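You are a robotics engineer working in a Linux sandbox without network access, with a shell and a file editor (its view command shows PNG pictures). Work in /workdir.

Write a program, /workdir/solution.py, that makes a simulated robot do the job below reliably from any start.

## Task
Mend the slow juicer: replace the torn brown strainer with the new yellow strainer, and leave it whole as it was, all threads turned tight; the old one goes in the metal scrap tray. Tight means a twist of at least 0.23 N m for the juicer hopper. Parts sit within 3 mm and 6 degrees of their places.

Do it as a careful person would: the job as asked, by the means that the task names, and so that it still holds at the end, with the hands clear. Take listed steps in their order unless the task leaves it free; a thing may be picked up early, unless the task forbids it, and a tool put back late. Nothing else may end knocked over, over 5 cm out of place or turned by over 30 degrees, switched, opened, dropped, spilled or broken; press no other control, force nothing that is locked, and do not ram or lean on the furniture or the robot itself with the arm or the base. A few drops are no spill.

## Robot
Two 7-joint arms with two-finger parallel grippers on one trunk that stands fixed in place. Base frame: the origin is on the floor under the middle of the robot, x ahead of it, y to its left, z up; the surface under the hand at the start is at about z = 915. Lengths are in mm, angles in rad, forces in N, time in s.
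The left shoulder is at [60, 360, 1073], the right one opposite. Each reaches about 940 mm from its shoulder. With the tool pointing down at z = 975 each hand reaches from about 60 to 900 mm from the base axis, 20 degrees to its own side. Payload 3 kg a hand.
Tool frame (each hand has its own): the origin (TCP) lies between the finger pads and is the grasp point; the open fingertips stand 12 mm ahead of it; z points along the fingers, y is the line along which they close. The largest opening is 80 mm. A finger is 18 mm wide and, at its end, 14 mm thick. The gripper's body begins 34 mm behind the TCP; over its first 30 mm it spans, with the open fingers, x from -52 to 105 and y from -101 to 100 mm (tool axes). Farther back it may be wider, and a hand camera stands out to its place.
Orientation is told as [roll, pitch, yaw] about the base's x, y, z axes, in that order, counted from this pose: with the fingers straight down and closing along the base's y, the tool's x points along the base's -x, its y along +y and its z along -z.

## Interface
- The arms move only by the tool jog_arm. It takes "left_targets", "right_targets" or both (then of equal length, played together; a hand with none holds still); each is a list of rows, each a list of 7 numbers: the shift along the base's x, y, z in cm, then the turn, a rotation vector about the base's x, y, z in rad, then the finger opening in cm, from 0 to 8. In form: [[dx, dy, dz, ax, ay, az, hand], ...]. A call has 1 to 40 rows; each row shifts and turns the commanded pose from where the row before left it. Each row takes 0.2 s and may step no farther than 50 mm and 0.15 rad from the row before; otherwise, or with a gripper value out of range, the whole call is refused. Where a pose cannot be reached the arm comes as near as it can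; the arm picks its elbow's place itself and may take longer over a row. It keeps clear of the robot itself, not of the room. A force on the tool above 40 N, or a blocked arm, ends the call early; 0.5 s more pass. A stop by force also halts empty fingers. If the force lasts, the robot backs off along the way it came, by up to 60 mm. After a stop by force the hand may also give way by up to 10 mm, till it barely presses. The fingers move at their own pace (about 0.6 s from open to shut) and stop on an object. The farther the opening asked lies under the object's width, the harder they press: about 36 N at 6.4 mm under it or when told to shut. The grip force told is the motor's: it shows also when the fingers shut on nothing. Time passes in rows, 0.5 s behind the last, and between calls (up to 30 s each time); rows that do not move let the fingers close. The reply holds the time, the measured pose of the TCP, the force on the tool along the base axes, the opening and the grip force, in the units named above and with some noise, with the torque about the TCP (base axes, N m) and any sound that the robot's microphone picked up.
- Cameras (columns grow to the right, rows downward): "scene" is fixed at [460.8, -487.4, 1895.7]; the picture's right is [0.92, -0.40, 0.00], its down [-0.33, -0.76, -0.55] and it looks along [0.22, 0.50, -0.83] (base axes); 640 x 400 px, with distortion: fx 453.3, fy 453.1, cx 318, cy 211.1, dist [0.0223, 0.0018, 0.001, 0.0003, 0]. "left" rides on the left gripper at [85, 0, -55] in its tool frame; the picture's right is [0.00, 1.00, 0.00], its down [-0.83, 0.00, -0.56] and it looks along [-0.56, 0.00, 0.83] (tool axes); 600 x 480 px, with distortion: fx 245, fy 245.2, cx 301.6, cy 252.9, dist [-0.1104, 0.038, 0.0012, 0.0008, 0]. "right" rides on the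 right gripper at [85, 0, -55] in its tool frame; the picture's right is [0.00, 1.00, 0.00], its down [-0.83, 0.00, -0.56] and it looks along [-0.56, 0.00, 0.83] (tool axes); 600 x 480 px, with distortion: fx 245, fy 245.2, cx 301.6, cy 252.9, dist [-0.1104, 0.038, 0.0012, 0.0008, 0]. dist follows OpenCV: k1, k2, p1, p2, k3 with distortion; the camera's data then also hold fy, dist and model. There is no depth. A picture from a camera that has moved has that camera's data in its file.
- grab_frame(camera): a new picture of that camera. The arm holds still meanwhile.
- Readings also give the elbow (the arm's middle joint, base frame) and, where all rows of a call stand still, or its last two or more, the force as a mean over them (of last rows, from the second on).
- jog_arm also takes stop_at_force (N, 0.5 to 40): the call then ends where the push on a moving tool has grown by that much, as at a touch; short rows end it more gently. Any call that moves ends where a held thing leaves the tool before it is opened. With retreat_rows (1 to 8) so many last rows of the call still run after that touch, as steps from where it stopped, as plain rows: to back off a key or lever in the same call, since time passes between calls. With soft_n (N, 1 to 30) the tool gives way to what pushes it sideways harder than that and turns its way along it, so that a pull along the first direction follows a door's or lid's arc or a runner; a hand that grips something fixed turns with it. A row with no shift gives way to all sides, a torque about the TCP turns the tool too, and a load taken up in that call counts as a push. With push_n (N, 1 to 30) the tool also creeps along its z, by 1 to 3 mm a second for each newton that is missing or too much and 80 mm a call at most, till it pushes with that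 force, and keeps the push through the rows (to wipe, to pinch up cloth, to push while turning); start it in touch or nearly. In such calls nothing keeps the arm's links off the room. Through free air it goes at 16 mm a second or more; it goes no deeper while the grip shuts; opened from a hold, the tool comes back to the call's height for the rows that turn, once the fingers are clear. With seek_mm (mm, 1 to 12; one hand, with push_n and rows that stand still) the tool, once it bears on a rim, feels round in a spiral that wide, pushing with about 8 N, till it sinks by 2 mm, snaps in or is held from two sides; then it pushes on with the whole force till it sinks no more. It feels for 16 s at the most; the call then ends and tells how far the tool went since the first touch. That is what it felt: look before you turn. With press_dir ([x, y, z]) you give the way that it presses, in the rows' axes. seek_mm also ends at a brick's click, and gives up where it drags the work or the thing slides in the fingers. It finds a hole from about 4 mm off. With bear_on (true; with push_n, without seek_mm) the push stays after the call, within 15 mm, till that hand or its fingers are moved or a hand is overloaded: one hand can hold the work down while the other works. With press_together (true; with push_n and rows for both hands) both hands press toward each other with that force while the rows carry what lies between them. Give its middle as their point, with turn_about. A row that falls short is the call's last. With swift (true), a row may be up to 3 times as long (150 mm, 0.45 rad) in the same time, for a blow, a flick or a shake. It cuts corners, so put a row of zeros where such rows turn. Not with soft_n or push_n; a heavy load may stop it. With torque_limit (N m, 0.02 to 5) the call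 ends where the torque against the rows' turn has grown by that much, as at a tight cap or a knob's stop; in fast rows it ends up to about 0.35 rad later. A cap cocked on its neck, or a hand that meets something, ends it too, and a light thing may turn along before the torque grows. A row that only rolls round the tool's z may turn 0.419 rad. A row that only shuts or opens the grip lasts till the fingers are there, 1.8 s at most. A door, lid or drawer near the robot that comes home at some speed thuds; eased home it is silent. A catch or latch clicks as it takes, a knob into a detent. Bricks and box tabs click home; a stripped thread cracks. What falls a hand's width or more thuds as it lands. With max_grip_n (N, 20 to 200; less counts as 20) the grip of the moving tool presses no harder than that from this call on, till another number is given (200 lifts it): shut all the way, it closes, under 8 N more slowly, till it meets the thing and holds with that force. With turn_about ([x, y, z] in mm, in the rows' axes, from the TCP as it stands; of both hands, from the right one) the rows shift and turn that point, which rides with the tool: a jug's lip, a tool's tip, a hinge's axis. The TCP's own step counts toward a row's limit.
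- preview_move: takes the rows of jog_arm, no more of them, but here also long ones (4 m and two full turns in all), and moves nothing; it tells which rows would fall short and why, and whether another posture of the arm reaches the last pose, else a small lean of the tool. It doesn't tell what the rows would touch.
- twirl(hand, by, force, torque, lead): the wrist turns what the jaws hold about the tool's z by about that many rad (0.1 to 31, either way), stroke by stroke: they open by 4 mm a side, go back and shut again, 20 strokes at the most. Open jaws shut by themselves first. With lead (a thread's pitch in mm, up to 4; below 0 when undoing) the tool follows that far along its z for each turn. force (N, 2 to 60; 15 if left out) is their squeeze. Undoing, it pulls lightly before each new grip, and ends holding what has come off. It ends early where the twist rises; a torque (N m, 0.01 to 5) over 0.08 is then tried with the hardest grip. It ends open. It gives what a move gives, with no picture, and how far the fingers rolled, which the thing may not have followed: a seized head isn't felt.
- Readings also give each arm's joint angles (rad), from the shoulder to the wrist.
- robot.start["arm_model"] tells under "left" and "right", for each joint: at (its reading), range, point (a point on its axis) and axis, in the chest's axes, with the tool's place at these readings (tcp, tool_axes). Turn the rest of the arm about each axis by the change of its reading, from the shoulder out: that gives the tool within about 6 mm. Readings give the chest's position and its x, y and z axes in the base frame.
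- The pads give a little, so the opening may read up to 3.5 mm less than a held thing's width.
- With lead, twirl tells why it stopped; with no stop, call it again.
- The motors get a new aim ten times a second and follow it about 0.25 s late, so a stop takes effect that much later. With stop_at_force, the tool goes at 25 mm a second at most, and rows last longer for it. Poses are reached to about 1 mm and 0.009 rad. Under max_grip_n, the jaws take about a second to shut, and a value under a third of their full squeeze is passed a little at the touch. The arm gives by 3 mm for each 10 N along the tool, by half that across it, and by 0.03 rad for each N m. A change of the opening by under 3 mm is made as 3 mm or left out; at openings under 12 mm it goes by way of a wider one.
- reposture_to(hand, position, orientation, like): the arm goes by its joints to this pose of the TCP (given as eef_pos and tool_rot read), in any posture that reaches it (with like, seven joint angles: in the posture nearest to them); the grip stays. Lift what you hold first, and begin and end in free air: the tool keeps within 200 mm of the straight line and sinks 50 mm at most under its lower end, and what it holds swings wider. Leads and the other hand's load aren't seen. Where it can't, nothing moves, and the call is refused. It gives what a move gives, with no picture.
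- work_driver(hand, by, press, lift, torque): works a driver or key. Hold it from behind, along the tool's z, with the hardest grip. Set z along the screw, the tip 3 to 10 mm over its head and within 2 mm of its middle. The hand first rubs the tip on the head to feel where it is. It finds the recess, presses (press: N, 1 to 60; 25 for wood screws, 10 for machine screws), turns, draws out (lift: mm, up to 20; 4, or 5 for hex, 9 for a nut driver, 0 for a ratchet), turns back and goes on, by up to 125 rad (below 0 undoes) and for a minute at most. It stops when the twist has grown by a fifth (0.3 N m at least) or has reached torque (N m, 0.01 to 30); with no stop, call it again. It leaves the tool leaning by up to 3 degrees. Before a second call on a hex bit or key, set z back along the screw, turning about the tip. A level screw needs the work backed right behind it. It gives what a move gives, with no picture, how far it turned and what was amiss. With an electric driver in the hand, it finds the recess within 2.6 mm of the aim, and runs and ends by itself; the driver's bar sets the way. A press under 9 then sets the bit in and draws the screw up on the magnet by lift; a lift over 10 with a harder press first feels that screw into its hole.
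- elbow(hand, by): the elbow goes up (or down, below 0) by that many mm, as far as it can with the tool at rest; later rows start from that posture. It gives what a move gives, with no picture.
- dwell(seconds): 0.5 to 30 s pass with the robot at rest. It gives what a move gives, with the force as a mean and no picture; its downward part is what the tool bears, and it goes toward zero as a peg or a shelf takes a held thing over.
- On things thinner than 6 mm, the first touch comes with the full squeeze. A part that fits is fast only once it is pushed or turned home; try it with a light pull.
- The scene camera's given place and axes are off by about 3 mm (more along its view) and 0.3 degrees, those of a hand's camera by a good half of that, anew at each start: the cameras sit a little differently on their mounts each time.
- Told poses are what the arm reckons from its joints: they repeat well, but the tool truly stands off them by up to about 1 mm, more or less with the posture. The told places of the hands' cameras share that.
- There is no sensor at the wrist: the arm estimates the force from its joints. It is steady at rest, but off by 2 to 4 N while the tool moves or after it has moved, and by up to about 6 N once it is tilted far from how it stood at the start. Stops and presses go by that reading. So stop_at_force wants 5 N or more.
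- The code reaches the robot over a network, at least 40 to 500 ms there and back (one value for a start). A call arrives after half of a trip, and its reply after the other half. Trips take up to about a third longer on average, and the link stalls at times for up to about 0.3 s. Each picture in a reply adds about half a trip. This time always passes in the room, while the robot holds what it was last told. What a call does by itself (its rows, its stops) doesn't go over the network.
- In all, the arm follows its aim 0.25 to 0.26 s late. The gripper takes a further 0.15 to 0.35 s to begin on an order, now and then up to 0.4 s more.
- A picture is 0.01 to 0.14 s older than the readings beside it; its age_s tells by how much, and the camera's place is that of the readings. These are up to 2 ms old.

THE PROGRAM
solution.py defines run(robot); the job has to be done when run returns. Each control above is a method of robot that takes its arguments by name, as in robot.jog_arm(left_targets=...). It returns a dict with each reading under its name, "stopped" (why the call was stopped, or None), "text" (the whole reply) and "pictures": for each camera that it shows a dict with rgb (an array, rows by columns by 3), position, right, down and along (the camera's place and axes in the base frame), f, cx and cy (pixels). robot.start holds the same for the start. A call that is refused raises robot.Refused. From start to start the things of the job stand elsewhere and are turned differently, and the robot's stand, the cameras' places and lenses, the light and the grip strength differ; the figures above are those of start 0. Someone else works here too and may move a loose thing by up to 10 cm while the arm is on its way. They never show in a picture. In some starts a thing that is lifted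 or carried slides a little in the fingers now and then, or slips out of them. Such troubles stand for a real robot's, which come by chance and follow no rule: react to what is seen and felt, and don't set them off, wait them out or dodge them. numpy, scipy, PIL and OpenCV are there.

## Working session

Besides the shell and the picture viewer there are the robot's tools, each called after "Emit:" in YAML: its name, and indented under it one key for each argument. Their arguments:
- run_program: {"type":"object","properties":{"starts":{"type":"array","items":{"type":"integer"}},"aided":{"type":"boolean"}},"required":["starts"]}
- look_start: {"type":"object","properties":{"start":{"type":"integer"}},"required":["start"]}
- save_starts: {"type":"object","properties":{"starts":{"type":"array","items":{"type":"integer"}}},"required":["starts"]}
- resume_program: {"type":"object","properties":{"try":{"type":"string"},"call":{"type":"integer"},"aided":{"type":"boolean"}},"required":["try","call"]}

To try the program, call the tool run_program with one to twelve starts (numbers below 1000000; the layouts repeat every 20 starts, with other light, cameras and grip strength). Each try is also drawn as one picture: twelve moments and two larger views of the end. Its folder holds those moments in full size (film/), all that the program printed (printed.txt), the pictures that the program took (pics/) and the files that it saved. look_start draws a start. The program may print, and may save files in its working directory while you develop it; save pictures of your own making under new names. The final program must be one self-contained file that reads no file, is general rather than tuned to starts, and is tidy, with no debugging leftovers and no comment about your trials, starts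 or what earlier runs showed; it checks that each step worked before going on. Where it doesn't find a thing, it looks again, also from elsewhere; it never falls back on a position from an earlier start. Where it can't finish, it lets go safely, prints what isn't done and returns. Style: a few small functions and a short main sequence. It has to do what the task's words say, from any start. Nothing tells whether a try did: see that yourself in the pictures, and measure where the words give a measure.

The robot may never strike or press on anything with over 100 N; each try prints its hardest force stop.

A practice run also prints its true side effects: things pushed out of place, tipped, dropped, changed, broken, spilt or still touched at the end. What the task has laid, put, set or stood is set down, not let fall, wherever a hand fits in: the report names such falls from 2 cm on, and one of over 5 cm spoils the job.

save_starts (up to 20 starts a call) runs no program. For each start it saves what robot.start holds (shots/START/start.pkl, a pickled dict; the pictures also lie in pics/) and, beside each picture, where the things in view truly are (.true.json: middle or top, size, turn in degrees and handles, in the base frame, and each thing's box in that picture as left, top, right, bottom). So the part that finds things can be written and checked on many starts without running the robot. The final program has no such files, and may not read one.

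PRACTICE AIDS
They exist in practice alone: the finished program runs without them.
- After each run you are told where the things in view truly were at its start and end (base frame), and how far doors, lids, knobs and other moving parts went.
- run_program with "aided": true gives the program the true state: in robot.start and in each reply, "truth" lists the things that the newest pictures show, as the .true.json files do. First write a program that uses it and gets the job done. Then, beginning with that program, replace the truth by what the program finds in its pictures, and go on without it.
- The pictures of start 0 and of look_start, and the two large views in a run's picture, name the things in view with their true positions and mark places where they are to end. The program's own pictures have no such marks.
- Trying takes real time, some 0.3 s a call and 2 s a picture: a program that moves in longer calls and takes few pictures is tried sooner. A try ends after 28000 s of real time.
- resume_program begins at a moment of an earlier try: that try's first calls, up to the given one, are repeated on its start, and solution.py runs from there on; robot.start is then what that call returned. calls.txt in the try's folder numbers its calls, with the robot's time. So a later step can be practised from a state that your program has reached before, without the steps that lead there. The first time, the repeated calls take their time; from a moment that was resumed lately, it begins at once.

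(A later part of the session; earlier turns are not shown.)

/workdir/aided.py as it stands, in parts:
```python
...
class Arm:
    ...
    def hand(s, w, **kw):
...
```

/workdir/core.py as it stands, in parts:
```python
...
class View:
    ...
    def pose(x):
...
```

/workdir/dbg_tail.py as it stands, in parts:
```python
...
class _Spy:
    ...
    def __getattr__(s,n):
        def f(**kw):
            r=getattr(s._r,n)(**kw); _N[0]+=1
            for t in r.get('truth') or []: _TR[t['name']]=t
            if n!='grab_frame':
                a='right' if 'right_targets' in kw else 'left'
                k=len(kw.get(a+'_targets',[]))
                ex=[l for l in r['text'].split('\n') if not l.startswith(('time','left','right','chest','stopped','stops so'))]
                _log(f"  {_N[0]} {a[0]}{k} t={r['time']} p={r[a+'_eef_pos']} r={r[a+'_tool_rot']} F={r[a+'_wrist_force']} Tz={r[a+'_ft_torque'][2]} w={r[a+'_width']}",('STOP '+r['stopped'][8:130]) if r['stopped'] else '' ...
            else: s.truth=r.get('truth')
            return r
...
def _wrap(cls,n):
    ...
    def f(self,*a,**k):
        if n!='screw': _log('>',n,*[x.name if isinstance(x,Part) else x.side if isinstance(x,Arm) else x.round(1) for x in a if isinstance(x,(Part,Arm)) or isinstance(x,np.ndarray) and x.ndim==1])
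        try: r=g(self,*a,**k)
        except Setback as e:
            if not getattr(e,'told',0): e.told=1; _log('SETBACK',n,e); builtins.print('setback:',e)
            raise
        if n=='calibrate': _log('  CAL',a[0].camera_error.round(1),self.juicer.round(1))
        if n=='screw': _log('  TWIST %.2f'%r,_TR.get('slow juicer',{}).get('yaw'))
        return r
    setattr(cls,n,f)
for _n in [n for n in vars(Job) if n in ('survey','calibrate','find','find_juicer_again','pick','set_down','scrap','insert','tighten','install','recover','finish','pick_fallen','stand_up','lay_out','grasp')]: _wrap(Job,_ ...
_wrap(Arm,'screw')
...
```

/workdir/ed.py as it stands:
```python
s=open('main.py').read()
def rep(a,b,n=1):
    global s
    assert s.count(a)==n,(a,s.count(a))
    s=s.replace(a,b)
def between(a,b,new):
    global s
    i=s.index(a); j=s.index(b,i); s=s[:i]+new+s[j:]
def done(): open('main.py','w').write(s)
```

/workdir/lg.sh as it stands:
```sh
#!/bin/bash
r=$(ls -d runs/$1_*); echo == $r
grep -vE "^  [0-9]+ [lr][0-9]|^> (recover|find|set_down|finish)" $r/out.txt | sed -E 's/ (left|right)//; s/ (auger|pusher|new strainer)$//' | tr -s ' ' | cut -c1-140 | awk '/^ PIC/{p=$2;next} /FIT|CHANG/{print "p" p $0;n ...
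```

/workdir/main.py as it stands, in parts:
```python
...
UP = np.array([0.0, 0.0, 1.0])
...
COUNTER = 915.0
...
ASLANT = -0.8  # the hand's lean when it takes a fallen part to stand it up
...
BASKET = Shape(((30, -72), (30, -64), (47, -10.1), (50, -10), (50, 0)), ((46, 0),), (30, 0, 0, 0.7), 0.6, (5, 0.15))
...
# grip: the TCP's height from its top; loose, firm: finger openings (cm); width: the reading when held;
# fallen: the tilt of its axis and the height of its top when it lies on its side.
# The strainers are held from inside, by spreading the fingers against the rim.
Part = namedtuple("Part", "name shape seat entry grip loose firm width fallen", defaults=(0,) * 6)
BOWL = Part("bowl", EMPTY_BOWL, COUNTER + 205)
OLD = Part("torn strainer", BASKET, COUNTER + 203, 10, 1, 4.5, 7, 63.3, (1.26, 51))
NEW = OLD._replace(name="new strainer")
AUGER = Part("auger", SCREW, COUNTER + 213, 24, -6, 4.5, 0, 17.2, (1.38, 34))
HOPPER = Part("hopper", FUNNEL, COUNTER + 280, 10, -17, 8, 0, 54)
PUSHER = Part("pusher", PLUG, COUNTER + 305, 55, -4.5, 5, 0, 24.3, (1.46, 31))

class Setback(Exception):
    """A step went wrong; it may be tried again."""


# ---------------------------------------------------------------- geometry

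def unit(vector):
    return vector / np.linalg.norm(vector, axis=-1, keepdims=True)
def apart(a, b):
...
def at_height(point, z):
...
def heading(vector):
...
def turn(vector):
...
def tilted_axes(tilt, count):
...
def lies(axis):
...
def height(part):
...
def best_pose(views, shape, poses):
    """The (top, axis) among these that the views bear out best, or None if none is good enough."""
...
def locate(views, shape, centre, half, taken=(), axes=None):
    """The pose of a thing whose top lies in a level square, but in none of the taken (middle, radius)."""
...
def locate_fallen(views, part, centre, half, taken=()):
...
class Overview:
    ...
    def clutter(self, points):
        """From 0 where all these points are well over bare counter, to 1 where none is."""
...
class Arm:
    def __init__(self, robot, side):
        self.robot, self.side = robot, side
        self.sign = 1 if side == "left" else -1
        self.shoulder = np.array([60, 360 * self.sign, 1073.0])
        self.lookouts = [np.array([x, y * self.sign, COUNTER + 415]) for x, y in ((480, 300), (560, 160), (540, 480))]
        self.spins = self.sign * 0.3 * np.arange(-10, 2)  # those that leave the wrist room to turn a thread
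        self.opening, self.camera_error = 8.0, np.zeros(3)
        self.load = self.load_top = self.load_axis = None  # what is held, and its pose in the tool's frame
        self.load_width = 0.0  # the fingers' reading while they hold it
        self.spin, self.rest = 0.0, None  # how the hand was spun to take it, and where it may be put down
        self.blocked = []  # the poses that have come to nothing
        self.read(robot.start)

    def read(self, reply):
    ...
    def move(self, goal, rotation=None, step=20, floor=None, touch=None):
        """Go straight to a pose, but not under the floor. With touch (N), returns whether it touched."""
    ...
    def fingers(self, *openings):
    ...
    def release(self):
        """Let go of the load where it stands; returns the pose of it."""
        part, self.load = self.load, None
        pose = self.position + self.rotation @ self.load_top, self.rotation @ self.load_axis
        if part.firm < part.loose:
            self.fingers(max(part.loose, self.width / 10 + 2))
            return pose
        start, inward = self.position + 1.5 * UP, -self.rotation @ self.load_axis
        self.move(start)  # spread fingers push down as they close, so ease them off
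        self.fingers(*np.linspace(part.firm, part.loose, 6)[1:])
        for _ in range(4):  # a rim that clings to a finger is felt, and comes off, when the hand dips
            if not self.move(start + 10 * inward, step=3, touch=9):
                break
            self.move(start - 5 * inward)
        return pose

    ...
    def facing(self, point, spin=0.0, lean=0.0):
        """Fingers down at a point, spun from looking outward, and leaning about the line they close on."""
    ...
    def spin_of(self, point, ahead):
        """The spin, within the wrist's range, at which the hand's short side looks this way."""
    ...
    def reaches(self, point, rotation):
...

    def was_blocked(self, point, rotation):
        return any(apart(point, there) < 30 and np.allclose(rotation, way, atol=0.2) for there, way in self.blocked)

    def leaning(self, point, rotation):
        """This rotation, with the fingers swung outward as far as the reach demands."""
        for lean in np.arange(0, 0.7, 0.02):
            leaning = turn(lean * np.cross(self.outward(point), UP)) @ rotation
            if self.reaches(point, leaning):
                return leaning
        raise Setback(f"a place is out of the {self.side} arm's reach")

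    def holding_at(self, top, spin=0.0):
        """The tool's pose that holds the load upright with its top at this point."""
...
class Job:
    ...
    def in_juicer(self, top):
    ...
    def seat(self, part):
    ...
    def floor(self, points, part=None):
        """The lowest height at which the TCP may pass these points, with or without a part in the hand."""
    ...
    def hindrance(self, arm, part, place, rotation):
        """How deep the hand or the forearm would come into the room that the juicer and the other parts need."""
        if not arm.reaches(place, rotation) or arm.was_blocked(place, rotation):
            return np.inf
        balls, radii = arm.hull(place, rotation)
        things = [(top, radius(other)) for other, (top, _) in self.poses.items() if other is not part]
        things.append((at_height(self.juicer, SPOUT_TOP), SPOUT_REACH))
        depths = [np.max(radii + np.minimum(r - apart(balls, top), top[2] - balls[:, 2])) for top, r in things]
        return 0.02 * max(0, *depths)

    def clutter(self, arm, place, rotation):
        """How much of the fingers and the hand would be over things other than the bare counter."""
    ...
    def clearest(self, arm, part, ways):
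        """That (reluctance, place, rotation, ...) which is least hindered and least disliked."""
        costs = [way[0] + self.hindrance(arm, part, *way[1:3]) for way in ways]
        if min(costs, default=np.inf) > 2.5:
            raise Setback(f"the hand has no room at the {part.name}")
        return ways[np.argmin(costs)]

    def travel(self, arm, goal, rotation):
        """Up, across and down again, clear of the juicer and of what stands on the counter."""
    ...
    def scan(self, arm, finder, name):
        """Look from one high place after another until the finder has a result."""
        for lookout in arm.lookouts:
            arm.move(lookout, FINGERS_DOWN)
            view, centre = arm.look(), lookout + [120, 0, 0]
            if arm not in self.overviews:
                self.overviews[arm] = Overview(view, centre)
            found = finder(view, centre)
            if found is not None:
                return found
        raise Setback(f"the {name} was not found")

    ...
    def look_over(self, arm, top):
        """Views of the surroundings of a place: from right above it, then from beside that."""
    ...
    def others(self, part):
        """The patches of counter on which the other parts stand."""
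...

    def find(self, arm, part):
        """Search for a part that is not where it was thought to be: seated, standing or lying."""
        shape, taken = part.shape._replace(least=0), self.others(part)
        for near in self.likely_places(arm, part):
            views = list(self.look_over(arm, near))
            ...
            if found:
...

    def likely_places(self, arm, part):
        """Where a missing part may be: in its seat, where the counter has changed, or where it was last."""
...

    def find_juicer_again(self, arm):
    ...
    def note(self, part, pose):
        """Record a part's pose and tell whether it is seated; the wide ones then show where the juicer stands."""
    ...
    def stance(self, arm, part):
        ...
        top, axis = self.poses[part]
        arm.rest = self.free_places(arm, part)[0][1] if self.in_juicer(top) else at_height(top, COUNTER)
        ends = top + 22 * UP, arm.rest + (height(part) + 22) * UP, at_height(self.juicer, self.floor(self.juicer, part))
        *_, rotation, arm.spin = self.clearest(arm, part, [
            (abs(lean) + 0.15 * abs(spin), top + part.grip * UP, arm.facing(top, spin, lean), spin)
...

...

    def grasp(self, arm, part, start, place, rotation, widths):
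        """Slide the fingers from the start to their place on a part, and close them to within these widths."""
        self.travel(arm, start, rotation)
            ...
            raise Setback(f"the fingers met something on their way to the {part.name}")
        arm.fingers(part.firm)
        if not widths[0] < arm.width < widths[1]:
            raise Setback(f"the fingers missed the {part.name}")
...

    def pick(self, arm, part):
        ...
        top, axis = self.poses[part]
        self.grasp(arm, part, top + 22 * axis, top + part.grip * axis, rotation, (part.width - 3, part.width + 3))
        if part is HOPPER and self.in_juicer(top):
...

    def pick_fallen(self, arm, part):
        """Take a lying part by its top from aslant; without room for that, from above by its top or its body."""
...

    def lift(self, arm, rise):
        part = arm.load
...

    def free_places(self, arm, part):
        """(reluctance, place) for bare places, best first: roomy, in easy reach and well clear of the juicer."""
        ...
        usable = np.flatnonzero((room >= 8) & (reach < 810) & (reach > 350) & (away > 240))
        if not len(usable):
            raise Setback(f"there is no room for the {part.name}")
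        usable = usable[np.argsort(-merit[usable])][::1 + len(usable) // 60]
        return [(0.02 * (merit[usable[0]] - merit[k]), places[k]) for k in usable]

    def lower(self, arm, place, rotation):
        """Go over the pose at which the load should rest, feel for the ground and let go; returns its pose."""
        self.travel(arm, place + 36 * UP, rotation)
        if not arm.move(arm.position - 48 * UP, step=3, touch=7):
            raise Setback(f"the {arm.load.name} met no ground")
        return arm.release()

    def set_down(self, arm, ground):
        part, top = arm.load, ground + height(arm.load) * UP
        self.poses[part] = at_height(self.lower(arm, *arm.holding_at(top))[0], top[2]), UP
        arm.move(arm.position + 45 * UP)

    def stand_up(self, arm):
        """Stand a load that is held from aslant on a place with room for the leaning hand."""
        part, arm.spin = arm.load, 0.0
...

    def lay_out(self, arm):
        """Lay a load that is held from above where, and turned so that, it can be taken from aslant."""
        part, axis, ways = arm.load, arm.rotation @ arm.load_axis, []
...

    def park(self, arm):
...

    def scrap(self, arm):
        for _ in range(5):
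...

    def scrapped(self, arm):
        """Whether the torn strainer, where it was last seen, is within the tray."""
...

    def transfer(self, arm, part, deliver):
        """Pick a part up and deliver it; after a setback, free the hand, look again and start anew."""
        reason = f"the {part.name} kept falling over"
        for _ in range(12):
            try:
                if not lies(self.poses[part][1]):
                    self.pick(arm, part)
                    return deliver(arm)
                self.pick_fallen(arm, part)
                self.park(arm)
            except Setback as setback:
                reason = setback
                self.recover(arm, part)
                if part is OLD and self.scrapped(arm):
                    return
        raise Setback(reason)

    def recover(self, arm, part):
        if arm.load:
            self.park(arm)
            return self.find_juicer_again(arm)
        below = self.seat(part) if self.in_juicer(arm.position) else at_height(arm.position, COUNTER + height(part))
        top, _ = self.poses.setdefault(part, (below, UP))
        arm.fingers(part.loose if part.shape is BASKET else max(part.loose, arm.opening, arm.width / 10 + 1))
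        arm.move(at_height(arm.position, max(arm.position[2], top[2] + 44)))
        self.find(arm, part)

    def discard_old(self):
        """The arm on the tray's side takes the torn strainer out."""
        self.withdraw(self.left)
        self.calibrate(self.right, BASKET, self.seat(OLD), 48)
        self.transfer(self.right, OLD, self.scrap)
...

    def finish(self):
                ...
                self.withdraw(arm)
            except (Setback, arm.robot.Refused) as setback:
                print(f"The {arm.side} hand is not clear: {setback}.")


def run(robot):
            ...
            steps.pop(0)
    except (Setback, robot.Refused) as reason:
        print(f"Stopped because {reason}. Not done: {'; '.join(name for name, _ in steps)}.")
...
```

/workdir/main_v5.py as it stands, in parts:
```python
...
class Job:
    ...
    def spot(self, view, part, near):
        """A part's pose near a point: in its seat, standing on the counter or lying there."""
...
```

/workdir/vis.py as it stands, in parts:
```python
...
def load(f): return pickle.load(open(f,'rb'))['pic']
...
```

```bash
cd /workdir && cat > e.py <<'E'
from ed import *
rep('''    """A step went wrong; it may be tried again."""
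''','''    """A step went wrong; it may be tried again."""


class DeadEnd(Exception):
    """A step went wrong, and trying again would not help."""
''')
rep('''            raise Setback(f"the hand has no room at the {part.name}")''','''            raise DeadEnd(f"the hand has no room at the {part.name}")''')
rep('''            raise Setback(f"there is no room for the {part.name}")''','''            raise DeadEnd(f"there is no room for the {part.name}")''')
rep('''        raise Setback(f"the {name} was not found")''','''        raise DeadEnd(f"the {name} was not found")''')
rep("except (Setback, arm.robot.Refused) as setback:","except (Setback, DeadEnd, arm.robot.Refused) as reason:")
rep("hand is not clear: {setback}.","hand is not clear: {reason}.")
rep("except (Setback, robot.Refused) as reason:","except (Setback, DeadEnd, robot.Refused) as reason:")
between('    def find(self','    def likely_places(','''    def spot(self, arm, part, near):
        """A part's pose near a point, from several views: in its seat, standing on the counter or lying there."""
        shape, taken, views = part.shape._replace(least=0), self.others(part), list(self.look_over(arm, near))
        return best_pose(views, shape._replace(least=0.85 * min(part.shape.least, 0.5)), [
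            apart(near, self.juicer) < 120 and locate(views, shape, self.seat(part), 30),
            locate(views, shape, at_height(near, COUNTER + height(part)), 120, taken),
            part.fallen and locate_fallen(views, part, near, 90, taken)])

    def find(self, arm, part):
        for near in self.likely_places(arm, part):
            found = self.spot(arm, part, near)
            if found and apart(found[0], near) > 80:
                found = self.spot(arm, part, found[0])
            if found:
                return self.note(part, found)
        raise DeadEnd(f"the {part.name} was not found")

''')
rep('''        if part.firm < part.loose:
            self.fingers(max(part.loose, self.width / 10 + 2))''','''        if self.opening < self.width / 10:
            self.fingers(np.clip(self.width / 10 + 2, part.loose, 8))''')
rep('''    def grasp(self, arm, part, start, place, rotation, widths):
        """Slide the fingers from the start to their place on a part, and close them to within these widths."""''','''    def grasp(self, arm, part, start, place, rotation, by_body=False):
        """Slide the fingers from the start to their place on a part, and take hold of it."""''')
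rep('''        arm.fingers(part.firm)
        if not widths[0] < arm.width < widths[1]:''','''        arm.fingers(part.body / 10 - 1.4 if by_body else part.firm)
        if abs(arm.width - (part.body if by_body else part.width)) > (9 if by_body else 3):''')
rep('''top + part.grip * axis, rotation, (part.width - 3, part.width + 3))''','''top + part.grip * axis, rotation)''')
between('    def pick_fallen(','    def lift(','''    def fallen_grips(self, arm, part):
        """(reluctance, place, rotation, by_body) for a lying part. Only from aslant at its top can it be stood up."""
        top, axis = self.poses[part]
        end, body = top + part.grip * axis, top - 48 * axis + 5 * UP
        headward, footward = (partial(arm.facing, top, arm.spin_of(top, ahead)) for ahead in (axis, -axis))
        grips = [(0, end, headward(ASLANT), False)]
        if part.shape is BASKET:
            return grips + [(0.5, top - height(part) * axis + 4 * UP, footward(ASLANT), True)]
        return grips + [(0.5 + 0.3 * np.hypot(lean, roll), place, turn(roll * axis) @ facing(lean), place is body)
                        for place, most in ((body, 0.35), (end, 0.55)) for facing in (headward, footward)
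                        for lean in (-0.3, 0, 0.3) for roll in np.linspace(-most, most, 5)]

    def pick_fallen(self, arm, part):
        _, place, rotation, by_body = self.clearest(arm, part, [
            (reluctance + self.clutter(arm, *grip[:2]), *grip) for reluctance, *grip in self.fallen_grips(arm, part)])
        arm.blocked.append((place, rotation))  # should it fail, the next try takes another way
        arm.fingers(min(part.body / 10 + 2.4, 8) if by_body else part.loose)
        way_in = self.poses[part][1] if part.shape is BASKET and not by_body else -rotation[:, 2]
        self.grasp(arm, part, place + (40 if by_body else 26) * way_in, place, rotation, by_body)
        arm.blocked.pop()
        arm.rest = None
        self.lift(arm, 20)

''')
between('    def lower(','    def set_down(','''    def lower(self, arm, place, rotation):
        """Go over the pose at which the load should rest, feel for the ground and let go; returns its pose."""
        self.travel(arm, place + 36 * UP, rotation)
        if not arm.move(arm.position - 48 * UP, step=3, touch=7) or arm.position[2] > place[2] + 14:
            arm.blocked.append((place, rotation))
            arm.rest = None
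            raise Setback(f"the {arm.load.name} met no ground where it should")
        return arm.release()

''')
rep('''"""Stand a load that is held from aslant on a place with room for the leaning hand."""''','''"""Stand the load on a place with room for the leaning hand."""''')
rep('''"""Lay a load that is held from above where, and turned so that, it can be taken from aslant."""''','''"""Lay the load down where, and turned so that, it can be taken by its top from aslant."""''')
between('    def transfer(','    def discard_old(','''    def transfer(self, arm, part, deliver):
        """Pick a part up and deliver it; after a setback, free the hand, look again and start anew."""
        trouble = None
        for _ in range(16):
            try:
                if trouble:
                    self.recover(arm, part)
                    trouble = None
                    if part is OLD and self.scrapped(arm):
                        return
                if not lies(self.poses[part][1]):
                    self.pick(arm, part)
                    return deliver(arm)
                self.pick_fallen(arm, part)
                self.park(arm)
            except Setback as setback:
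                trouble = setback
        raise DeadEnd(trouble or f"the {part.name} could not be stood up")

    def recover(self, arm, part):
        if arm.load:
            self.park(arm)
            return self.find_juicer_again(arm)
        below = self.seat(part) if self.in_juicer(arm.position) else at_height(arm.position, COUNTER + height(part))
        top, _ = self.poses.setdefault(part, (below, UP))
        spread = arm.opening == part.firm > part.loose
        arm.fingers(part.loose if spread else np.clip(arm.width / 10 + 0.5, part.loose, 8))
        arm.move(at_height(arm.position, max(arm.position[2], top[2] + 44)))
        self.find(arm, part)

''')
rep('''# fallen: the tilt of its axis and the height of its top when it lies on its side.''','''# fallen: the tilt of its axis and the height of its top when it lies on its side; body: its width across that.''')
rep('''firm width fallen", defaults=(0,) * 6)''','''firm width fallen body", defaults=(0,) * 7)''')
rep("63.3, (1.26, 51))","63.3, (1.26, 51), 62)")
rep("17.2, (1.38, 34))","17.2, (1.38, 34), 49)")
rep("24.3, (1.46, 31))","24.3, (1.46, 31), 45)")
done()
E
python e.py; python - <<'E'
s=open('/workdir/dbg_tail.py').read()
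s=s.replace("""w={r[a+'_width']}",""","""w={r[a+'_width']} e={np.round(r[a+'_elbow']).astype(int)}",""")
open('/workdir/dbg_tail.py','w').write(s)
s=open('/workdir/res_tail.py').read()
s=s.replace("except Setback as e:","except (Setback, DeadEnd) as e:")
open('/workdir/res_tail.py','w').write(s)
E
cat main.py dbg_tail.py res_tail.py > solution.py; awk 'length>120' main.py; python -c "import solution"; grep -h "lay_out" -B3 runs/06[0-9]_*/out.txt runs/07*/out.txt | grep " l2 " | grep -o "w=[0-9.]*" | tr '\n' ' '
```

```text
w=44.3 w=51.9 w=51.9 w=51.7 w=52.8 w=53.6 w=52.1 w=52.1 w=17.2 w=52.1 w=51.8 w=16.8 
```

Emit:
resume_program:
  try: "026_start8"
  call: 131
  aided: true

```text
start 8: the program ran to its end; ended at 313 s after 24 calls; force stops 0; side effects: juicer strainer is still touched; picture: runs/072_start8/film.png
truly, at the start (base frame, mm): slow juicer middle [575.0, 50.0, 1017.0], turned -74.0 degrees; new yellow strainer middle [570.0, 297.0, 960.0], turned 123.0 degrees; juicer pusher middle [574.0, 51.0, 1180.0], turned -74.0 degrees; juicer hopper middle [574.0, 51.0, 1152.0], turned -74.0 degrees; torn brown strainer middle [574.0, 51.0, 1082.0], turned -74.0 degrees; scrap tray top [552.0, -236.0, 919.0], turned -80.0 degrees
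truly, at the end (base frame, mm): slow juicer middle [574.0, 50.0, 1017.0], turned -74.0 degrees; new yellow strainer middle [609.0, 315.0, 984.0], turned 165.0 degrees; juicer auger middle [788.0, 255.0, 951.0], turned -51.0 degrees; juicer pusher middle [750.0, 499.0, 955.0], turned -31.0 degrees; juicer hopper middle [839.0, 387.0, 957.0], turned -41.0 degrees; torn brown strainer middle [550.0, -237.0, 955.0], turned -100.0 degrees; scrap tray top [552.0, -236.0, 919.0], turned -80.0 degrees; small white board middle [634.0, 304.0, 919.0], turned -82.0 degrees; orange t-shirt middle [573.0, 569.0, 947.0], its own corners (two of the hem, then the upper outer ends) [[494.0, 565.0, 916.0], [566.0, 573.0, 916.0], [622.0, 471.0, 916.0], [518.0, 646.0, 916.0]], the middle of its top edge [657.0, 546.0, 920.0], 20% lying open; metal scrap tray middle [552.0, -236.0, 929.0], turned -80.0 degrees
truly, parts that move: hand coffee mill crank turns from 0 (shut) to 360 (open) degrees: 0 at the start, 0 to 0 on the way, 0 at the end; salad spinner lid turns from 0 (shut) to 100 (open) degrees: -0 at the start, -0 to -0 on the way, -0 at the end; salad spinner basket turns from 0 (shut) to 90 (open) degrees: 0 at the start, 0 to 0 on the way, 0 at the end; hand coffee mill grounds drawer slides from 0 (shut) to 75 (open) mm: 0 at the start, 0 to 0 on the way, 0 at the end; salad spinner crank turns from 0 (shut) to 360 (open) degrees: -0 at the start, -0 to -0 on the way, -0 at the end
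FAILED ('026_start8', 254.6) the hand has no room at the new strainer
The left hand is not clear: the hand has no room at the new strainer.
```

Emit:
resume_program:
  try: "028_start19"
  call: 162
  aided: true

```text
start 19: the program ran to its end; ended at 485 s after 106 calls; force stops 0; side effects: none; picture: runs/073_start19/film.png
truly, at the start (base frame, mm): slow juicer middle [590.0, 38.0, 1017.0], turned -74.0 degrees; new yellow strainer middle [580.0, 401.0, 957.0], turned 53.0 degrees; juicer pusher middle [590.0, 39.0, 1180.0], turned -74.0 degrees; juicer hopper middle [590.0, 39.0, 1152.0], turned -74.0 degrees; torn brown strainer middle [590.0, 39.0, 1082.0], turned -74.0 degrees; scrap tray top [560.0, -244.0, 919.0], turned -92.0 degrees; small white board middle [593.0, 303.0, 919.0], turned -104.0 degrees
truly, at the end (base frame, mm): slow juicer middle [590.0, 38.0, 1017.0], turned -74.0 degrees; new yellow strainer middle [590.0, 40.0, 1082.0], turned 16.0 degrees; juicer auger middle [789.0, 218.0, 951.0], turned 64.0 degrees; juicer pusher middle [747.0, 494.0, 955.0], turned -32.0 degrees; juicer hopper middle [798.0, 359.0, 957.0], turned -43.0 degrees; torn brown strainer middle [558.0, -244.0, 955.0], turned -98.0 degrees; scrap tray top [560.0, -244.0, 919.0], turned -92.0 degrees; metal scrap tray middle [560.0, -244.0, 929.0], turned -92.0 degrees; small white board middle [592.0, 304.0, 919.0], turned -104.0 degrees
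truly, parts that move: salad spinner crank turns from 0 (shut) to 360 (open) degrees: -0 at the start, -0 to -0 on the way, -0 at the end; salad spinner lid turns from 0 (shut) to 100 (open) degrees: -0 at the start, -0 to -0 on the way, -0 at the end; salad spinner basket turns from 0 (shut) to 90 (open) degrees: 0 at the start, 0 to 0 on the way, 0 at the end
setback: the auger slipped out of the fingers
RECOVERED ('028_start19', 282.9)
```

Emit:
resume_program:
  try: "028_start18"
  call: 33
  aided: true

```text
start 18: the program ran to its end; ended at 303 s after 109 calls; force stops 0; side effects: none; picture: runs/074_start18/film.png
truly, at the start (base frame, mm): slow juicer middle [545.0, 109.0, 1017.0], turned -98.0 degrees; new yellow strainer middle [563.0, 317.0, 960.0], turned 59.0 degrees; juicer pusher middle [545.0, 110.0, 1180.0], turned -98.0 degrees; juicer hopper middle [545.0, 110.0, 1152.0], turned -98.0 degrees; torn brown strainer middle [545.0, 110.0, 1082.0], turned -98.0 degrees; scrap tray top [499.0, -181.0, 919.0], turned -87.0 degrees; metal scrap tray middle [499.0, -181.0, 929.0], turned -87.0 degrees; small white board middle [524.0, 351.0, 919.0], turned -66.0 degrees
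truly, at the end (base frame, mm): slow juicer middle [540.0, 112.0, 1017.0], turned -90.0 degrees; new yellow strainer middle [561.0, 318.0, 960.0], turned 58.0 degrees; juicer auger middle [540.0, 113.0, 1092.0], turned -90.0 degrees; juicer pusher middle [633.0, 177.0, 941.0], turned -179.0 degrees; juicer hopper middle [540.0, 114.0, 1152.0], turned -90.0 degrees; torn brown strainer middle [540.0, 114.0, 1082.0], turned -90.0 degrees; scrap tray top [499.0, -181.0, 919.0], turned -87.0 degrees; small white board middle [524.0, 351.0, 919.0], turned -66.0 degrees; metal scrap tray middle [499.0, -181.0, 929.0], turned -87.0 degrees
truly, parts that move: salad spinner lid turns from 0 (shut) to 100 (open) degrees: -0 at the start, -0 to -0 on the way, -0 at the end; salad spinner crank turns from 0 (shut) to 360 (open) degrees: -0 at the start, -0 to -0 on the way, -0 at the end; salad spinner basket turns from 0 (shut) to 90 (open) degrees: 0 at the start, 0 to 0 on the way, 0 at the end
setback: the fingers met something on their way to the pusher
setback: the fingers met something on their way to the pusher
setback: something is in the left hand's way
setback: something is in the left hand's way
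FAILED ('028_start18', 56.7) the hand has no room at the pusher
```

```bash
cd /workdir && ./lg.sh 072 20; grep -A12 "> grasp" runs/072_*/out.txt | sed -E 's/ t=[0-9.]+//; s/Tz=[-0-9.]+ //' | cut -c1-150; ./lg.sh 073 30; grep -B6 -m1 slipped runs/073_*/out.txt | sed -E 's/ t=[0-9.]+//; s/Tz=[-0-9.]+ //' | cut -c1-170; grep -A7 "> stand_up" runs/073_*/out.txt | sed -E 's/ t=[0-9.]+//; s/Tz=[-0-9.]+ //' | cut -c1-150
```

```text
== runs/072_start8
('026_start8', 254.6)
p0 CHANGES [[516.0, 184.0], [516.0, 317.0], [598.0, 300.0], [681.0, 313.0], [816.0, 750.0]]
p4 FIT BASKET 0.43 0.60 0.26 0.42 [625.7 286.2 967.1] [ 26.4 -48.7] err [ 5.1 -0.2 -6.1] - 0.39 0.51
> pick_fallen
> grasp new strainer [578.8 372.6 980.5] [592.5 347.4 952.6]
> lay_out
> lay_out
END
> grasp left new strainer [578.8 372.6 980.5] [592.5 347.4 952.6]
  19 l21 p=[578.5, 371.8, 1051.9] r=[-0.002, 0.796, 2.07] F=[0.0, -1.2, 0.4] w=80.0 e=[ 104  368 1397]  
  20 l4 p=[579.2, 372.5, 980.2] r=[-0.004, 0.801, 2.067] F=[1.1, 0.8, -1.1] w=80.0 e=[ 146  377 1388]  
  21 l1 p=[579.2, 372.6, 980.3] r=[-0.003, 0.801, 2.065] F=[1.1, 0.9, -1.1] w=80.0 e=[ 145  377 1388]  
  22 l10 p=[591.4, 348.0, 952.8] r=[-0.003, 0.801, 2.065] F=[-1.5, 0.2, 0.0] w=80.0 e=[ 171  376 1380]  
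  23 l2 p=[591.3, 348.1, 952.7] r=[-0.003, 0.801, 2.065] F=[-1.4, 0.2, -0.2] w=59.5 e=[ 171  376 1380]  
  24 l5 p=[591.5, 347.5, 972.9] r=[-0.003, 0.8, 2.064] F=[-0.4, 0.4, -2.6] w=59.5 e=[ 157  374 1384]  
> lay_out left
> finish
> lay_out left
END
== runs/073_start19
('028_start19', 282.9)
p0 CHANGES [[524.0, 173.0], [577.0, 412.0], [719.0, 93.0], [708.0, 526.0]]
p4 FIT SCREW 0.38 0.39 0.50 0.33 [729.1 46.3 948.8] [ 1.9 -56.1] err [-1.1 -0.4 -0.4] - 0.34 0.44
> pick_fallen
> grasp auger [740.7 105.1 980.1] [727.5 93.3 944.2]
> lay_out
SETBACK lay_out the auger slipped out of the fingers
p5 CHANGES [[528.0, 173.0], [577.0, 410.0], [707.0, 278.0], [712.0, 530.0]]
p9 FIT SCREW 0.35 0.31 0.40 0.34 [707.4 239.1 948.9] [-18.1 -53.3] err [-1.2 -0.4 0.4] - 0.29 0.38
> pick_fallen
> grasp auger [721.7 239.7 970.1] [709.3 244.6 947.8]
> lay_out
p10 CHANGES [[530.0, 173.0], [578.0, 409.0], [709.0, 528.0], [797.0, 151.0]]
p14 FIT SCREW 0.33 0.35 0.44 0.51 [813.9 187.3 949.4] [11.7 55.2] err [-1.5 -0.4 1.2] - 0.32 0.47
> pick_fallen
> grasp auger [816.5 199.8 966.4] [812.6 181.5 948.3]
> stand_up
> pick
p15 FIT SCREW 0.64 [787. 217.1 987. ] [0. 0.] err [-2. -0.9 0. ]
> grasp auger [ 787. 217.1 1009. ] [787. 217.1 981. ]
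END
  23 l1 p=[740.8, 104.8, 980.4] r=[-0.358, -0.299, -1.499] F=[0.1, 2.5, 0.1] w=73.1 e=[ 360  334 1199]  
  24 l11 p=[728.4, 94.7, 945.7] r=[-0.358, -0.293, -1.496] F=[1.1, 3.2, 4.1] w=72.8 e=[ 358  339 1205]  
  25 l2 p=[728.1, 94.2, 944.3] r=[-0.356, -0.293, -1.496] F=[3.0, 2.3, 1.5] w=52.1 e=[ 358  338 1205]  
  26 l5 p=[727.3, 93.4, 963.3] r=[-0.358, -0.293, -1.496] F=[1.5, 1.1, -3.3] w=52.1 e=[ 355  338 1211]  
> lay_out left
  27 l13 p=[727.3, 93.7, 1103.9] r=[-0.307, -0.318, -1.513] F=[0.3, 0.3, -0.5] w=34.7 e=[ 343  323 1232] STOP in row 8 (left hand): the held thing left the tool; the comm
SETBACK lay_out the auger slipped out of the fingers
> stand_up left
> set_down left [786. 218. 915.]
  83 l8 p=[813.2, 181.8, 1115.4] r=[-0.133, 0.803, 1.271] F=[2.8, 0.4, -1.9] w=16.8 e=[ 357  393 1204]  
  84 l17 p=[785.5, 217.8, 1113.9] r=[0.004, -0.595, -0.197] F=[-0.5, -0.1, 0.8] w=16.8 e=[ 250  407 1334]  
  85 l5 p=[786.8, 216.9, 1017.4] r=[0.0, -0.595, -0.195] F=[0.3, 0.8, 0.5] w=16.8 e=[ 280  407 1309]  
  86 l17 p=[787.4, 217.2, 983.6] r=[0.002, -0.593, -0.195] F=[0.0, 0.8, 2.5] w=16.8 e=[ 293  409 1297] STOP in row 15 (left hand): the force on the to
  87 l2 p=[787.4, 217.3, 983.6] r=[0.0, -0.593, -0.195] F=[0.1, 0.8, 2.6] w=44.8 e=[ 293  409 1297]  
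  88 l3 p=[786.8, 216.7, 1028.7] r=[0.0, -0.593, -0.195] F=[1.5, -0.6, 1.9] w=44.8 e=[ 277  409 1312]  
```

```bash
cd /workdir && cat > e.py <<'E'
from ed import *
between('    def was_blocked(','    def leaning(','''    def misgiving(self, point, rotation):
        """A pose that came to nothing is not tried again, and others at its place only reluctantly."""
        return sum(np.inf if np.allclose(rotation, way, atol=0.2) else 0.2
                   for there, way in self.blocked if apart(point, there) < 30)

''')
rep('''        self.spin, self.rest = 0.0, None  # how the hand was spun to take it, and where it may be put down
''','''        self.spin = 0.0  # how the hand was spun to take it
        self.rest = None  # (reluctance, place) where it may be put down
''')
rep('''        if not arm.reaches(place, rotation) or arm.was_blocked(place, rotation):
''','''        if not arm.reaches(place + 20 * UP, rotation):
''')
rep('''        return 0.02 * max(0, *depths)
''','''        return np.inf if max(depths) > 90 else 0.02 * max(0, *depths) + arm.misgiving(place, rotation)
''')
rep('''"""How deep the hand or the forearm would come into the room that the juicer and the other parts need."""''',
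    '''"""Grows with how deep the hand or the forearm would come into the room that the other things need."""''')
rep("if min(costs, default=np.inf) > 2.5:","if min(costs, default=np.inf) == np.inf:")
rep('''        arm.rest = self.free_places(arm, part)[0][1] if self.in_juicer(top) else at_height(top, COUNTER)
        ends = top + 22 * UP, arm.rest + (height(part) + 22) * UP, at_height(self.juicer, self.floor(self.juicer, part))
''','''        places = self.free_places(arm, part) if self.in_juicer(top) else [(0, at_height(top, COUNTER))]
        if not places:
            raise DeadEnd(f"there is no room for the {part.name}")
        arm.rest, over_juicer = places[0], at_height(self.juicer, self.floor(self.juicer, part))
        ends = top + 22 * UP, arm.rest[1] + (height(part) + 22) * UP, over_juicer
''')
rep('''        return grips + [(0.5 + 0.3 * np.hypot(lean, roll), place, turn(roll * axis) @ facing(lean), place is body)
                        for place, most in ((body, 0.35), (end, 0.55)) for facing in (headward, footward)
                        for lean in (-0.3, 0, 0.3) for roll in np.linspace(-most, most, 5)]
''','''        return grips + [(base + 0.3 * np.hypot(lean, roll), place, turn(roll * axis) @ facing(lean), place is body)
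                        for base, place, most in ((0.5, end, 0.55), (0.7, body, 0.35))
                        for facing in (headward, footward)
                        for lean in (-0.3, 0, 0.3) for roll in np.linspace(-most, most, 5)]
''')
rep('''        way_in = self.poses[part][1] if part.shape is BASKET and not by_body else -rotation[:, 2]
''','''        top, axis = self.poses[part]
        arm.spin, arm.rest = 0.0, (1.5, at_height(top - 35 * axis, COUNTER))
        way_in = axis if part.shape is BASKET and not by_body else -rotation[:, 2]
''')
rep('''        arm.blocked.pop()
        arm.rest = None
''','''        arm.blocked.pop()
''')
rep('''        if not len(usable):
            raise DeadEnd(f"there is no room for the {part.name}")
''','')
rep('''            arm.rest = None
            raise Setback(f"the {arm.load.name} met''','''            raise Setback(f"the {arm.load.name} met''')
rep('''    def set_down(self, arm, ground):
        part, top = arm.load, ground + height(arm.load) * UP
        self.poses[part] = at_height(self.lower(arm, *arm.holding_at(top))[0], top[2]), UP
''','''    def set_down(self, arm, ground, spin=0.0):
        part, top = arm.load, ground + height(arm.load) * UP
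        self.poses[part] = at_height(self.lower(arm, *arm.holding_at(top, spin))[0], top[2]), UP
''')
between('    def stand_up(','    def scrap(','''    def lay_out(self, arm, places):
        """Lay the load down where, and turned so that, it can be taken by its top from aslant."""
        part, axis, ways = arm.load, arm.rotation @ arm.load_axis, []
        for reluctance, ground in places:
            for ahead in tilted_axes(np.pi / 2, 18):
                top = ground + 35 * ahead + part.fallen[1] * UP
                aslant = top, arm.facing(top, arm.spin_of(top, ahead), ASLANT)
                rotation = turn(UP * (heading(ahead) - heading(axis))) @ arm.rotation
                later = min(self.hindrance(arm, part, *aslant) + self.clutter(arm, *aslant), 5)
                ways.append((reluctance + 2 * later, top - rotation @ arm.load_top, rotation))
        self.poses[part] = self.lower(arm, *self.clearest(arm, part, ways)[1:])
        arm.move(arm.position + 45 * UP)
        self.find(arm, part)

    def park(self, arm):
        """Put the load down where there is room for the hand: standing, if the way it is held allows that."""
        part = arm.load
        places = [arm.rest] + [(0.5 + reluctance, ground) for reluctance, ground in self.free_places(arm, part)]
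        if arm.load_axis[2] > -0.7:
            return self.lay_out(arm, places)
        *_, ground, spin = self.clearest(arm, part, [
            (reluctance + 0.3 * abs(spin), *arm.holding_at(ground + height(part) * UP, spin), ground, spin)
            for reluctance, ground in places for spin in arm.spins - arm.spin])
        self.set_down(arm, ground, spin)

''')
done()
E
python e.py; sed -i "s/'pick_fallen','stand_up','lay_out'/'pick_fallen','lay_out'/" dbg_tail.py; sed -i 's/(recover|find|set_down|finish)/(recover|find|finish|pick)/' lg.sh; cat main.py dbg_tail.py res_tail.py > solution.py; awk 'length>120' main.py; python -c "import solution"
```

```text
(no output)
```

Emit:
resume_program:
  try: "026_start8"
  call: 131
  aided: true

```text
start 8: the program ran to its end; ended at 457 s after 81 calls; force stops 0; side effects: none; picture: runs/075_start8/film.png
truly, at the start (base frame, mm): slow juicer middle [575.0, 50.0, 1017.0], turned -74.0 degrees; new yellow strainer middle [570.0, 297.0, 960.0], turned 123.0 degrees; juicer pusher middle [574.0, 51.0, 1180.0], turned -74.0 degrees; juicer hopper middle [574.0, 51.0, 1152.0], turned -74.0 degrees; torn brown strainer middle [574.0, 51.0, 1082.0], turned -74.0 degrees; scrap tray top [552.0, -236.0, 919.0], turned -80.0 degrees
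truly, at the end (base frame, mm): slow juicer middle [574.0, 50.0, 1017.0], turned -74.0 degrees; new yellow strainer middle [799.0, 139.0, 951.0], turned 121.0 degrees; juicer auger middle [788.0, 255.0, 951.0], turned -51.0 degrees; juicer pusher middle [750.0, 499.0, 955.0], turned -31.0 degrees; juicer hopper middle [839.0, 387.0, 957.0], turned -41.0 degrees; torn brown strainer middle [550.0, -237.0, 955.0], turned -100.0 degrees; scrap tray top [552.0, -236.0, 919.0], turned -80.0 degrees; metal scrap tray middle [552.0, -236.0, 929.0], turned -80.0 degrees; small white board middle [634.0, 304.0, 919.0], turned -82.0 degrees
truly, parts that move: salad spinner crank turns from 0 (shut) to 360 (open) degrees: -0 at the start, -0 to -0 on the way, -0 at the end; salad spinner lid turns from 0 (shut) to 100 (open) degrees: -0 at the start, -0 to -0 on the way, -0 at the end; salad spinner basket turns from 0 (shut) to 90 (open) degrees: 0 at the start, 0 to 0 on the way, 0 at the end
RECOVERED ('026_start8', 254.6)
```

Emit:
resume_program:
  try: "028_start22"
  call: 165
  aided: true

```text
start 22: the program ran to its end; ended at 689 s after 211 calls; force stops 2, the hardest at 40 N; side effects: none; picture: runs/076_start22/film.png
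truly, at the start (base frame, mm): slow juicer middle [523.0, 131.0, 1017.0], turned -95.0 degrees; new yellow strainer middle [553.0, 457.0, 958.0], turned -150.0 degrees; juicer pusher middle [523.0, 132.0, 1180.0], turned -95.0 degrees; juicer hopper middle [523.0, 132.0, 1152.0], turned -95.0 degrees; torn brown strainer middle [523.0, 132.0, 1082.0], turned -95.0 degrees; scrap tray top [516.0, -132.0, 919.0], turned -113.0 degrees; metal scrap tray middle [516.0, -132.0, 929.0], turned -113.0 degrees; orange t-shirt middle [523.0, 619.0, 947.0], its own corners (two of the hem, then the upper outer ends) [[444.0, 615.0, 916.0], [516.0, 623.0, 916.0], [572.0, 521.0, 916.0], [468.0, 696.0, 916.0]], the middle of its top edge [607.0, 596.0, 920.0], 20% lying open
truly, at the end (base frame, mm): slow juicer middle [523.0, 130.0, 1017.0], turned -95.0 degrees; new yellow strainer middle [523.0, 132.0, 1082.0], turned 173.0 degrees; juicer auger middle [895.0, 420.0, 943.0], turned 62.0 degrees; juicer pusher middle [701.0, 579.0, 955.0], turned -47.0 degrees; juicer hopper middle [791.0, 466.0, 957.0], turned -60.0 degrees; torn brown strainer middle [516.0, -132.0, 955.0], turned -115.0 degrees; scrap tray top [516.0, -132.0, 919.0], turned -113.0 degrees; small white board middle [573.0, 361.0, 919.0], turned -106.0 degrees; metal scrap tray middle [516.0, -132.0, 929.0], turned -113.0 degrees
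truly, parts that move: salad spinner lid turns from 0 (shut) to 100 (open) degrees: -0 at the start, -0 to 3 on the way, -0 at the end; hand coffee mill grounds drawer slides from 0 (shut) to 75 (open) mm: 0 at the start, 0 to 0 on the way, 0 at the end; salad spinner basket turns from 0 (shut) to 90 (open) degrees: 0 at the start, -0.1 to 0.1 on the way, 0.1 at the end; salad spinner crank turns from 0 (shut) to 360 (open) degrees: -0 at the start, -0.1 to -0 on the way, -0 at the end; hand coffee mill crank turns from 0 (shut) to 360 (open) degrees: 0 at the start, 0 to 0 on the way, 0 at the end
setback: the left hand did not get where it was sent
setback: something is in the left hand's way
setback: something is in the left hand's way
setback: something is in the left hand's way
setback: something is in the left hand's way
setback: something is in the left hand's way
setback: the left hand did not get where it was sent
setback: something is in the left hand's way
setback: something is in the left hand's way
FAILED ('028_start22', 290.0) the hand has no room at the auger
```

Emit:
resume_program:
  try: "028_start9"
  call: 161
  aided: true

```text
start 9: the program ran to its end; ended at 446 s after 69 calls; force stops 0; side effects: none; picture: runs/077_start9/film.png
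truly, at the start (base frame, mm): slow juicer middle [636.0, 50.0, 1017.0], turned -94.0 degrees; new yellow strainer middle [533.0, 268.0, 957.0], turned 161.0 degrees; juicer pusher middle [636.0, 51.0, 1180.0], turned -94.0 degrees; juicer hopper middle [636.0, 51.0, 1152.0], turned -94.0 degrees; torn brown strainer middle [636.0, 51.0, 1082.0], turned -94.0 degrees; scrap tray top [595.0, -249.0, 919.0], turned -98.0 degrees
truly, at the end (base frame, mm): slow juicer middle [636.0, 50.0, 1017.0], turned -94.0 degrees; new yellow strainer middle [637.0, 52.0, 1082.0], turned 168.0 degrees; juicer auger middle [836.0, -41.0, 942.0], turned -103.0 degrees; juicer pusher middle [749.0, 521.0, 955.0], turned -53.0 degrees; juicer hopper middle [797.0, 385.0, 957.0], turned -64.0 degrees; torn brown strainer middle [594.0, -249.0, 955.0], turned -118.0 degrees; scrap tray top [595.0, -249.0, 919.0], turned -98.0 degrees; metal scrap tray middle [595.0, -249.0, 929.0], turned -98.0 degrees; small white board middle [613.0, 320.0, 919.0], turned -75.0 degrees
truly, parts that move: hand coffee mill crank turns from 0 (shut) to 360 (open) degrees: 0 at the start, 0 to 0 on the way, 0 at the end; salad spinner lid turns from 0 (shut) to 100 (open) degrees: -0 at the start, -0 to -0 on the way, -0 at the end; hand coffee mill grounds drawer slides from 0 (shut) to 75 (open) mm: 0 at the start, 0 to 0 on the way, 0 at the end; salad spinner basket turns from 0 (shut) to 90 (open) degrees: 0 at the start, 0 to 0 on the way, 0 at the end; salad spinner crank turns from 0 (shut) to 360 (open) degrees: -0 at the start, -0 to -0 on the way, -0 at the end
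setback: the auger slipped out of the fingers
FAILED ('028_start9', 311.0) the auger was not found
```

Emit:
resume_program:
  try: "029_start11"
  call: 166
  aided: true

```text
start 11: the program ran to its end; ended at 378 s after 53 calls; force stops 0; side effects: none; picture: runs/078_start11/film.png
truly, at the start (base frame, mm): slow juicer middle [558.0, 74.0, 1017.0], turned -89.0 degrees; new yellow strainer middle [552.0, 347.0, 960.0], turned 43.0 degrees; juicer pusher middle [558.0, 75.0, 1180.0], turned -89.0 degrees; juicer hopper middle [558.0, 75.0, 1152.0], turned -89.0 degrees; torn brown strainer middle [558.0, 75.0, 1082.0], turned -89.0 degrees; scrap tray top [593.0, -181.0, 919.0], turned -100.0 degrees; metal scrap tray middle [593.0, -181.0, 929.0], turned -100.0 degrees; small white board middle [568.0, 295.0, 919.0], turned -77.0 degrees
truly, at the end (base frame, mm): slow juicer middle [558.0, 74.0, 1017.0], turned -89.0 degrees; new yellow strainer middle [557.0, 76.0, 1082.0], turned 15.0 degrees; juicer auger middle [588.0, 189.0, 937.0], turned 141.0 degrees; juicer pusher middle [751.0, 518.0, 955.0], turned -47.0 degrees; juicer hopper middle [798.0, 381.0, 957.0], turned -58.0 degrees; torn brown strainer middle [592.0, -183.0, 955.0], turned -113.0 degrees; scrap tray top [593.0, -181.0, 919.0], turned -100.0 degrees; small white board middle [568.0, 295.0, 919.0], turned -77.0 degrees; metal scrap tray middle [593.0, -181.0, 929.0], turned -100.0 degrees
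truly, parts that move: hand coffee mill crank turns from 0 (shut) to 360 (open) degrees: 0 at the start, 0 to 0 on the way, 0 at the end; salad spinner lid turns from 0 (shut) to 100 (open) degrees: -0 at the start, -0 to -0 on the way, -0 at the end; hand coffee mill grounds drawer slides from 0 (shut) to 75 (open) mm: 0 at the start, 0 to 0 on the way, 0 at the end; salad spinner basket turns from 0 (shut) to 90 (open) degrees: 0 at the start, 0 to 0 on the way, 0 at the end; salad spinner crank turns from 0 (shut) to 360 (open) degrees: -0 at the start, -0 to -0 on the way, -0 at the end
setback: the left hand did not get where it was sent
FAILED ('029_start11', 292.1) the left hand did not get where it was sent
```

Emit:
resume_program:
  try: "029_start28"
  call: 212
  aided: true

```text
start 28: the program ran to its end; ended at 541 s after 75 calls; force stops 0; side effects: none; picture: runs/079_start28/film.png
truly, at the start (base frame, mm): slow juicer middle [575.0, 50.0, 1017.0], turned -74.0 degrees; new yellow strainer middle [570.0, 297.0, 960.0], turned 123.0 degrees; juicer pusher middle [574.0, 51.0, 1180.0], turned -74.0 degrees; juicer hopper middle [574.0, 51.0, 1152.0], turned -74.0 degrees; scrap tray top [552.0, -236.0, 919.0], turned -80.0 degrees
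truly, at the end (base frame, mm): slow juicer middle [573.0, 52.0, 1017.0], turned -80.0 degrees; new yellow strainer middle [573.0, 53.0, 1082.0], turned 92.0 degrees; juicer pusher middle [770.0, 509.0, 955.0], turned -35.0 degrees; juicer hopper middle [572.0, 53.0, 1152.0], turned -79.0 degrees; torn brown strainer middle [549.0, -234.0, 955.0], turned -98.0 degrees; scrap tray top [552.0, -236.0, 919.0], turned -80.0 degrees; metal scrap tray middle [552.0, -236.0, 929.0], turned -80.0 degrees; small white board middle [634.0, 304.0, 919.0], turned -82.0 degrees
truly, parts that move: hand coffee mill crank turns from 0 (shut) to 360 (open) degrees: 0 at the start, 0 to 0 on the way, 0 at the end; salad spinner lid turns from 0 (shut) to 100 (open) degrees: -0 at the start, -0 to -0 on the way, -0 at the end; salad spinner basket turns from 0 (shut) to 90 (open) degrees: 0 at the start, 0 to 0 on the way, 0 at the end; hand coffee mill grounds drawer slides from 0 (shut) to 75 (open) mm: 0 at the start, 0 to 0 on the way, 0 at the end; salad spinner crank turns from 0 (shut) to 360 (open) degrees: -0 at the start, -0 to -0 on the way, -0 at the end
RECOVERED ('029_start28', 378.9)
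```

Emit:
resume_program:
  try: "040_start118"
  call: 225
  aided: true

```text
start 118: the program ran to its end; ended at 625 s after 106 calls; force stops 0; side effects: none; picture: runs/080_start118/film.png
truly, at the start (base frame, mm): slow juicer middle [545.0, 109.0, 1017.0], turned -98.0 degrees; new yellow strainer middle [563.0, 317.0, 960.0], turned 59.0 degrees; juicer pusher middle [545.0, 110.0, 1180.0], turned -98.0 degrees; juicer hopper middle [545.0, 110.0, 1152.0], turned -98.0 degrees; torn brown strainer middle [545.0, 110.0, 1082.0], turned -98.0 degrees; scrap tray top [499.0, -180.0, 919.0], turned -87.0 degrees
truly, at the end (base frame, mm): slow juicer middle [543.0, 108.0, 1017.0], turned -101.0 degrees; new yellow strainer middle [543.0, 110.0, 1082.0], turned 30.0 degrees; juicer pusher middle [703.0, 566.0, 955.0], turned -10.0 degrees; juicer hopper middle [544.0, 110.0, 1152.0], turned -100.0 degrees; torn brown strainer middle [498.0, -180.0, 955.0], turned -120.0 degrees; scrap tray top [499.0, -180.0, 919.0], turned -87.0 degrees; small white board middle [524.0, 351.0, 919.0], turned -66.0 degrees; metal scrap tray middle [499.0, -180.0, 929.0], turned -87.0 degrees
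truly, parts that move: hand coffee mill crank turns from 0 (shut) to 360 (open) degrees: 0 at the start, 0 to 0 on the way, 0 at the end; salad spinner lid turns from 0 (shut) to 100 (open) degrees: -0 at the start, -0 to -0 on the way, -0 at the end; hand coffee mill grounds drawer slides from 0 (shut) to 75 (open) mm: 0 at the start, 0 to 0 on the way, 0 at the end; salad spinner basket turns from 0 (shut) to 90 (open) degrees: 0 at the start, 0 to 0 on the way, 0 at the end; salad spinner crank turns from 0 (shut) to 360 (open) degrees: -0 at the start, -0 to -0 on the way, -0 at the end; nutcracker lever turns from 0 (shut) to 85 (open) degrees: 85 at the start, 85 to 85 on the way, 85 at the end
RECOVERED ('040_start118', 399.6)
```

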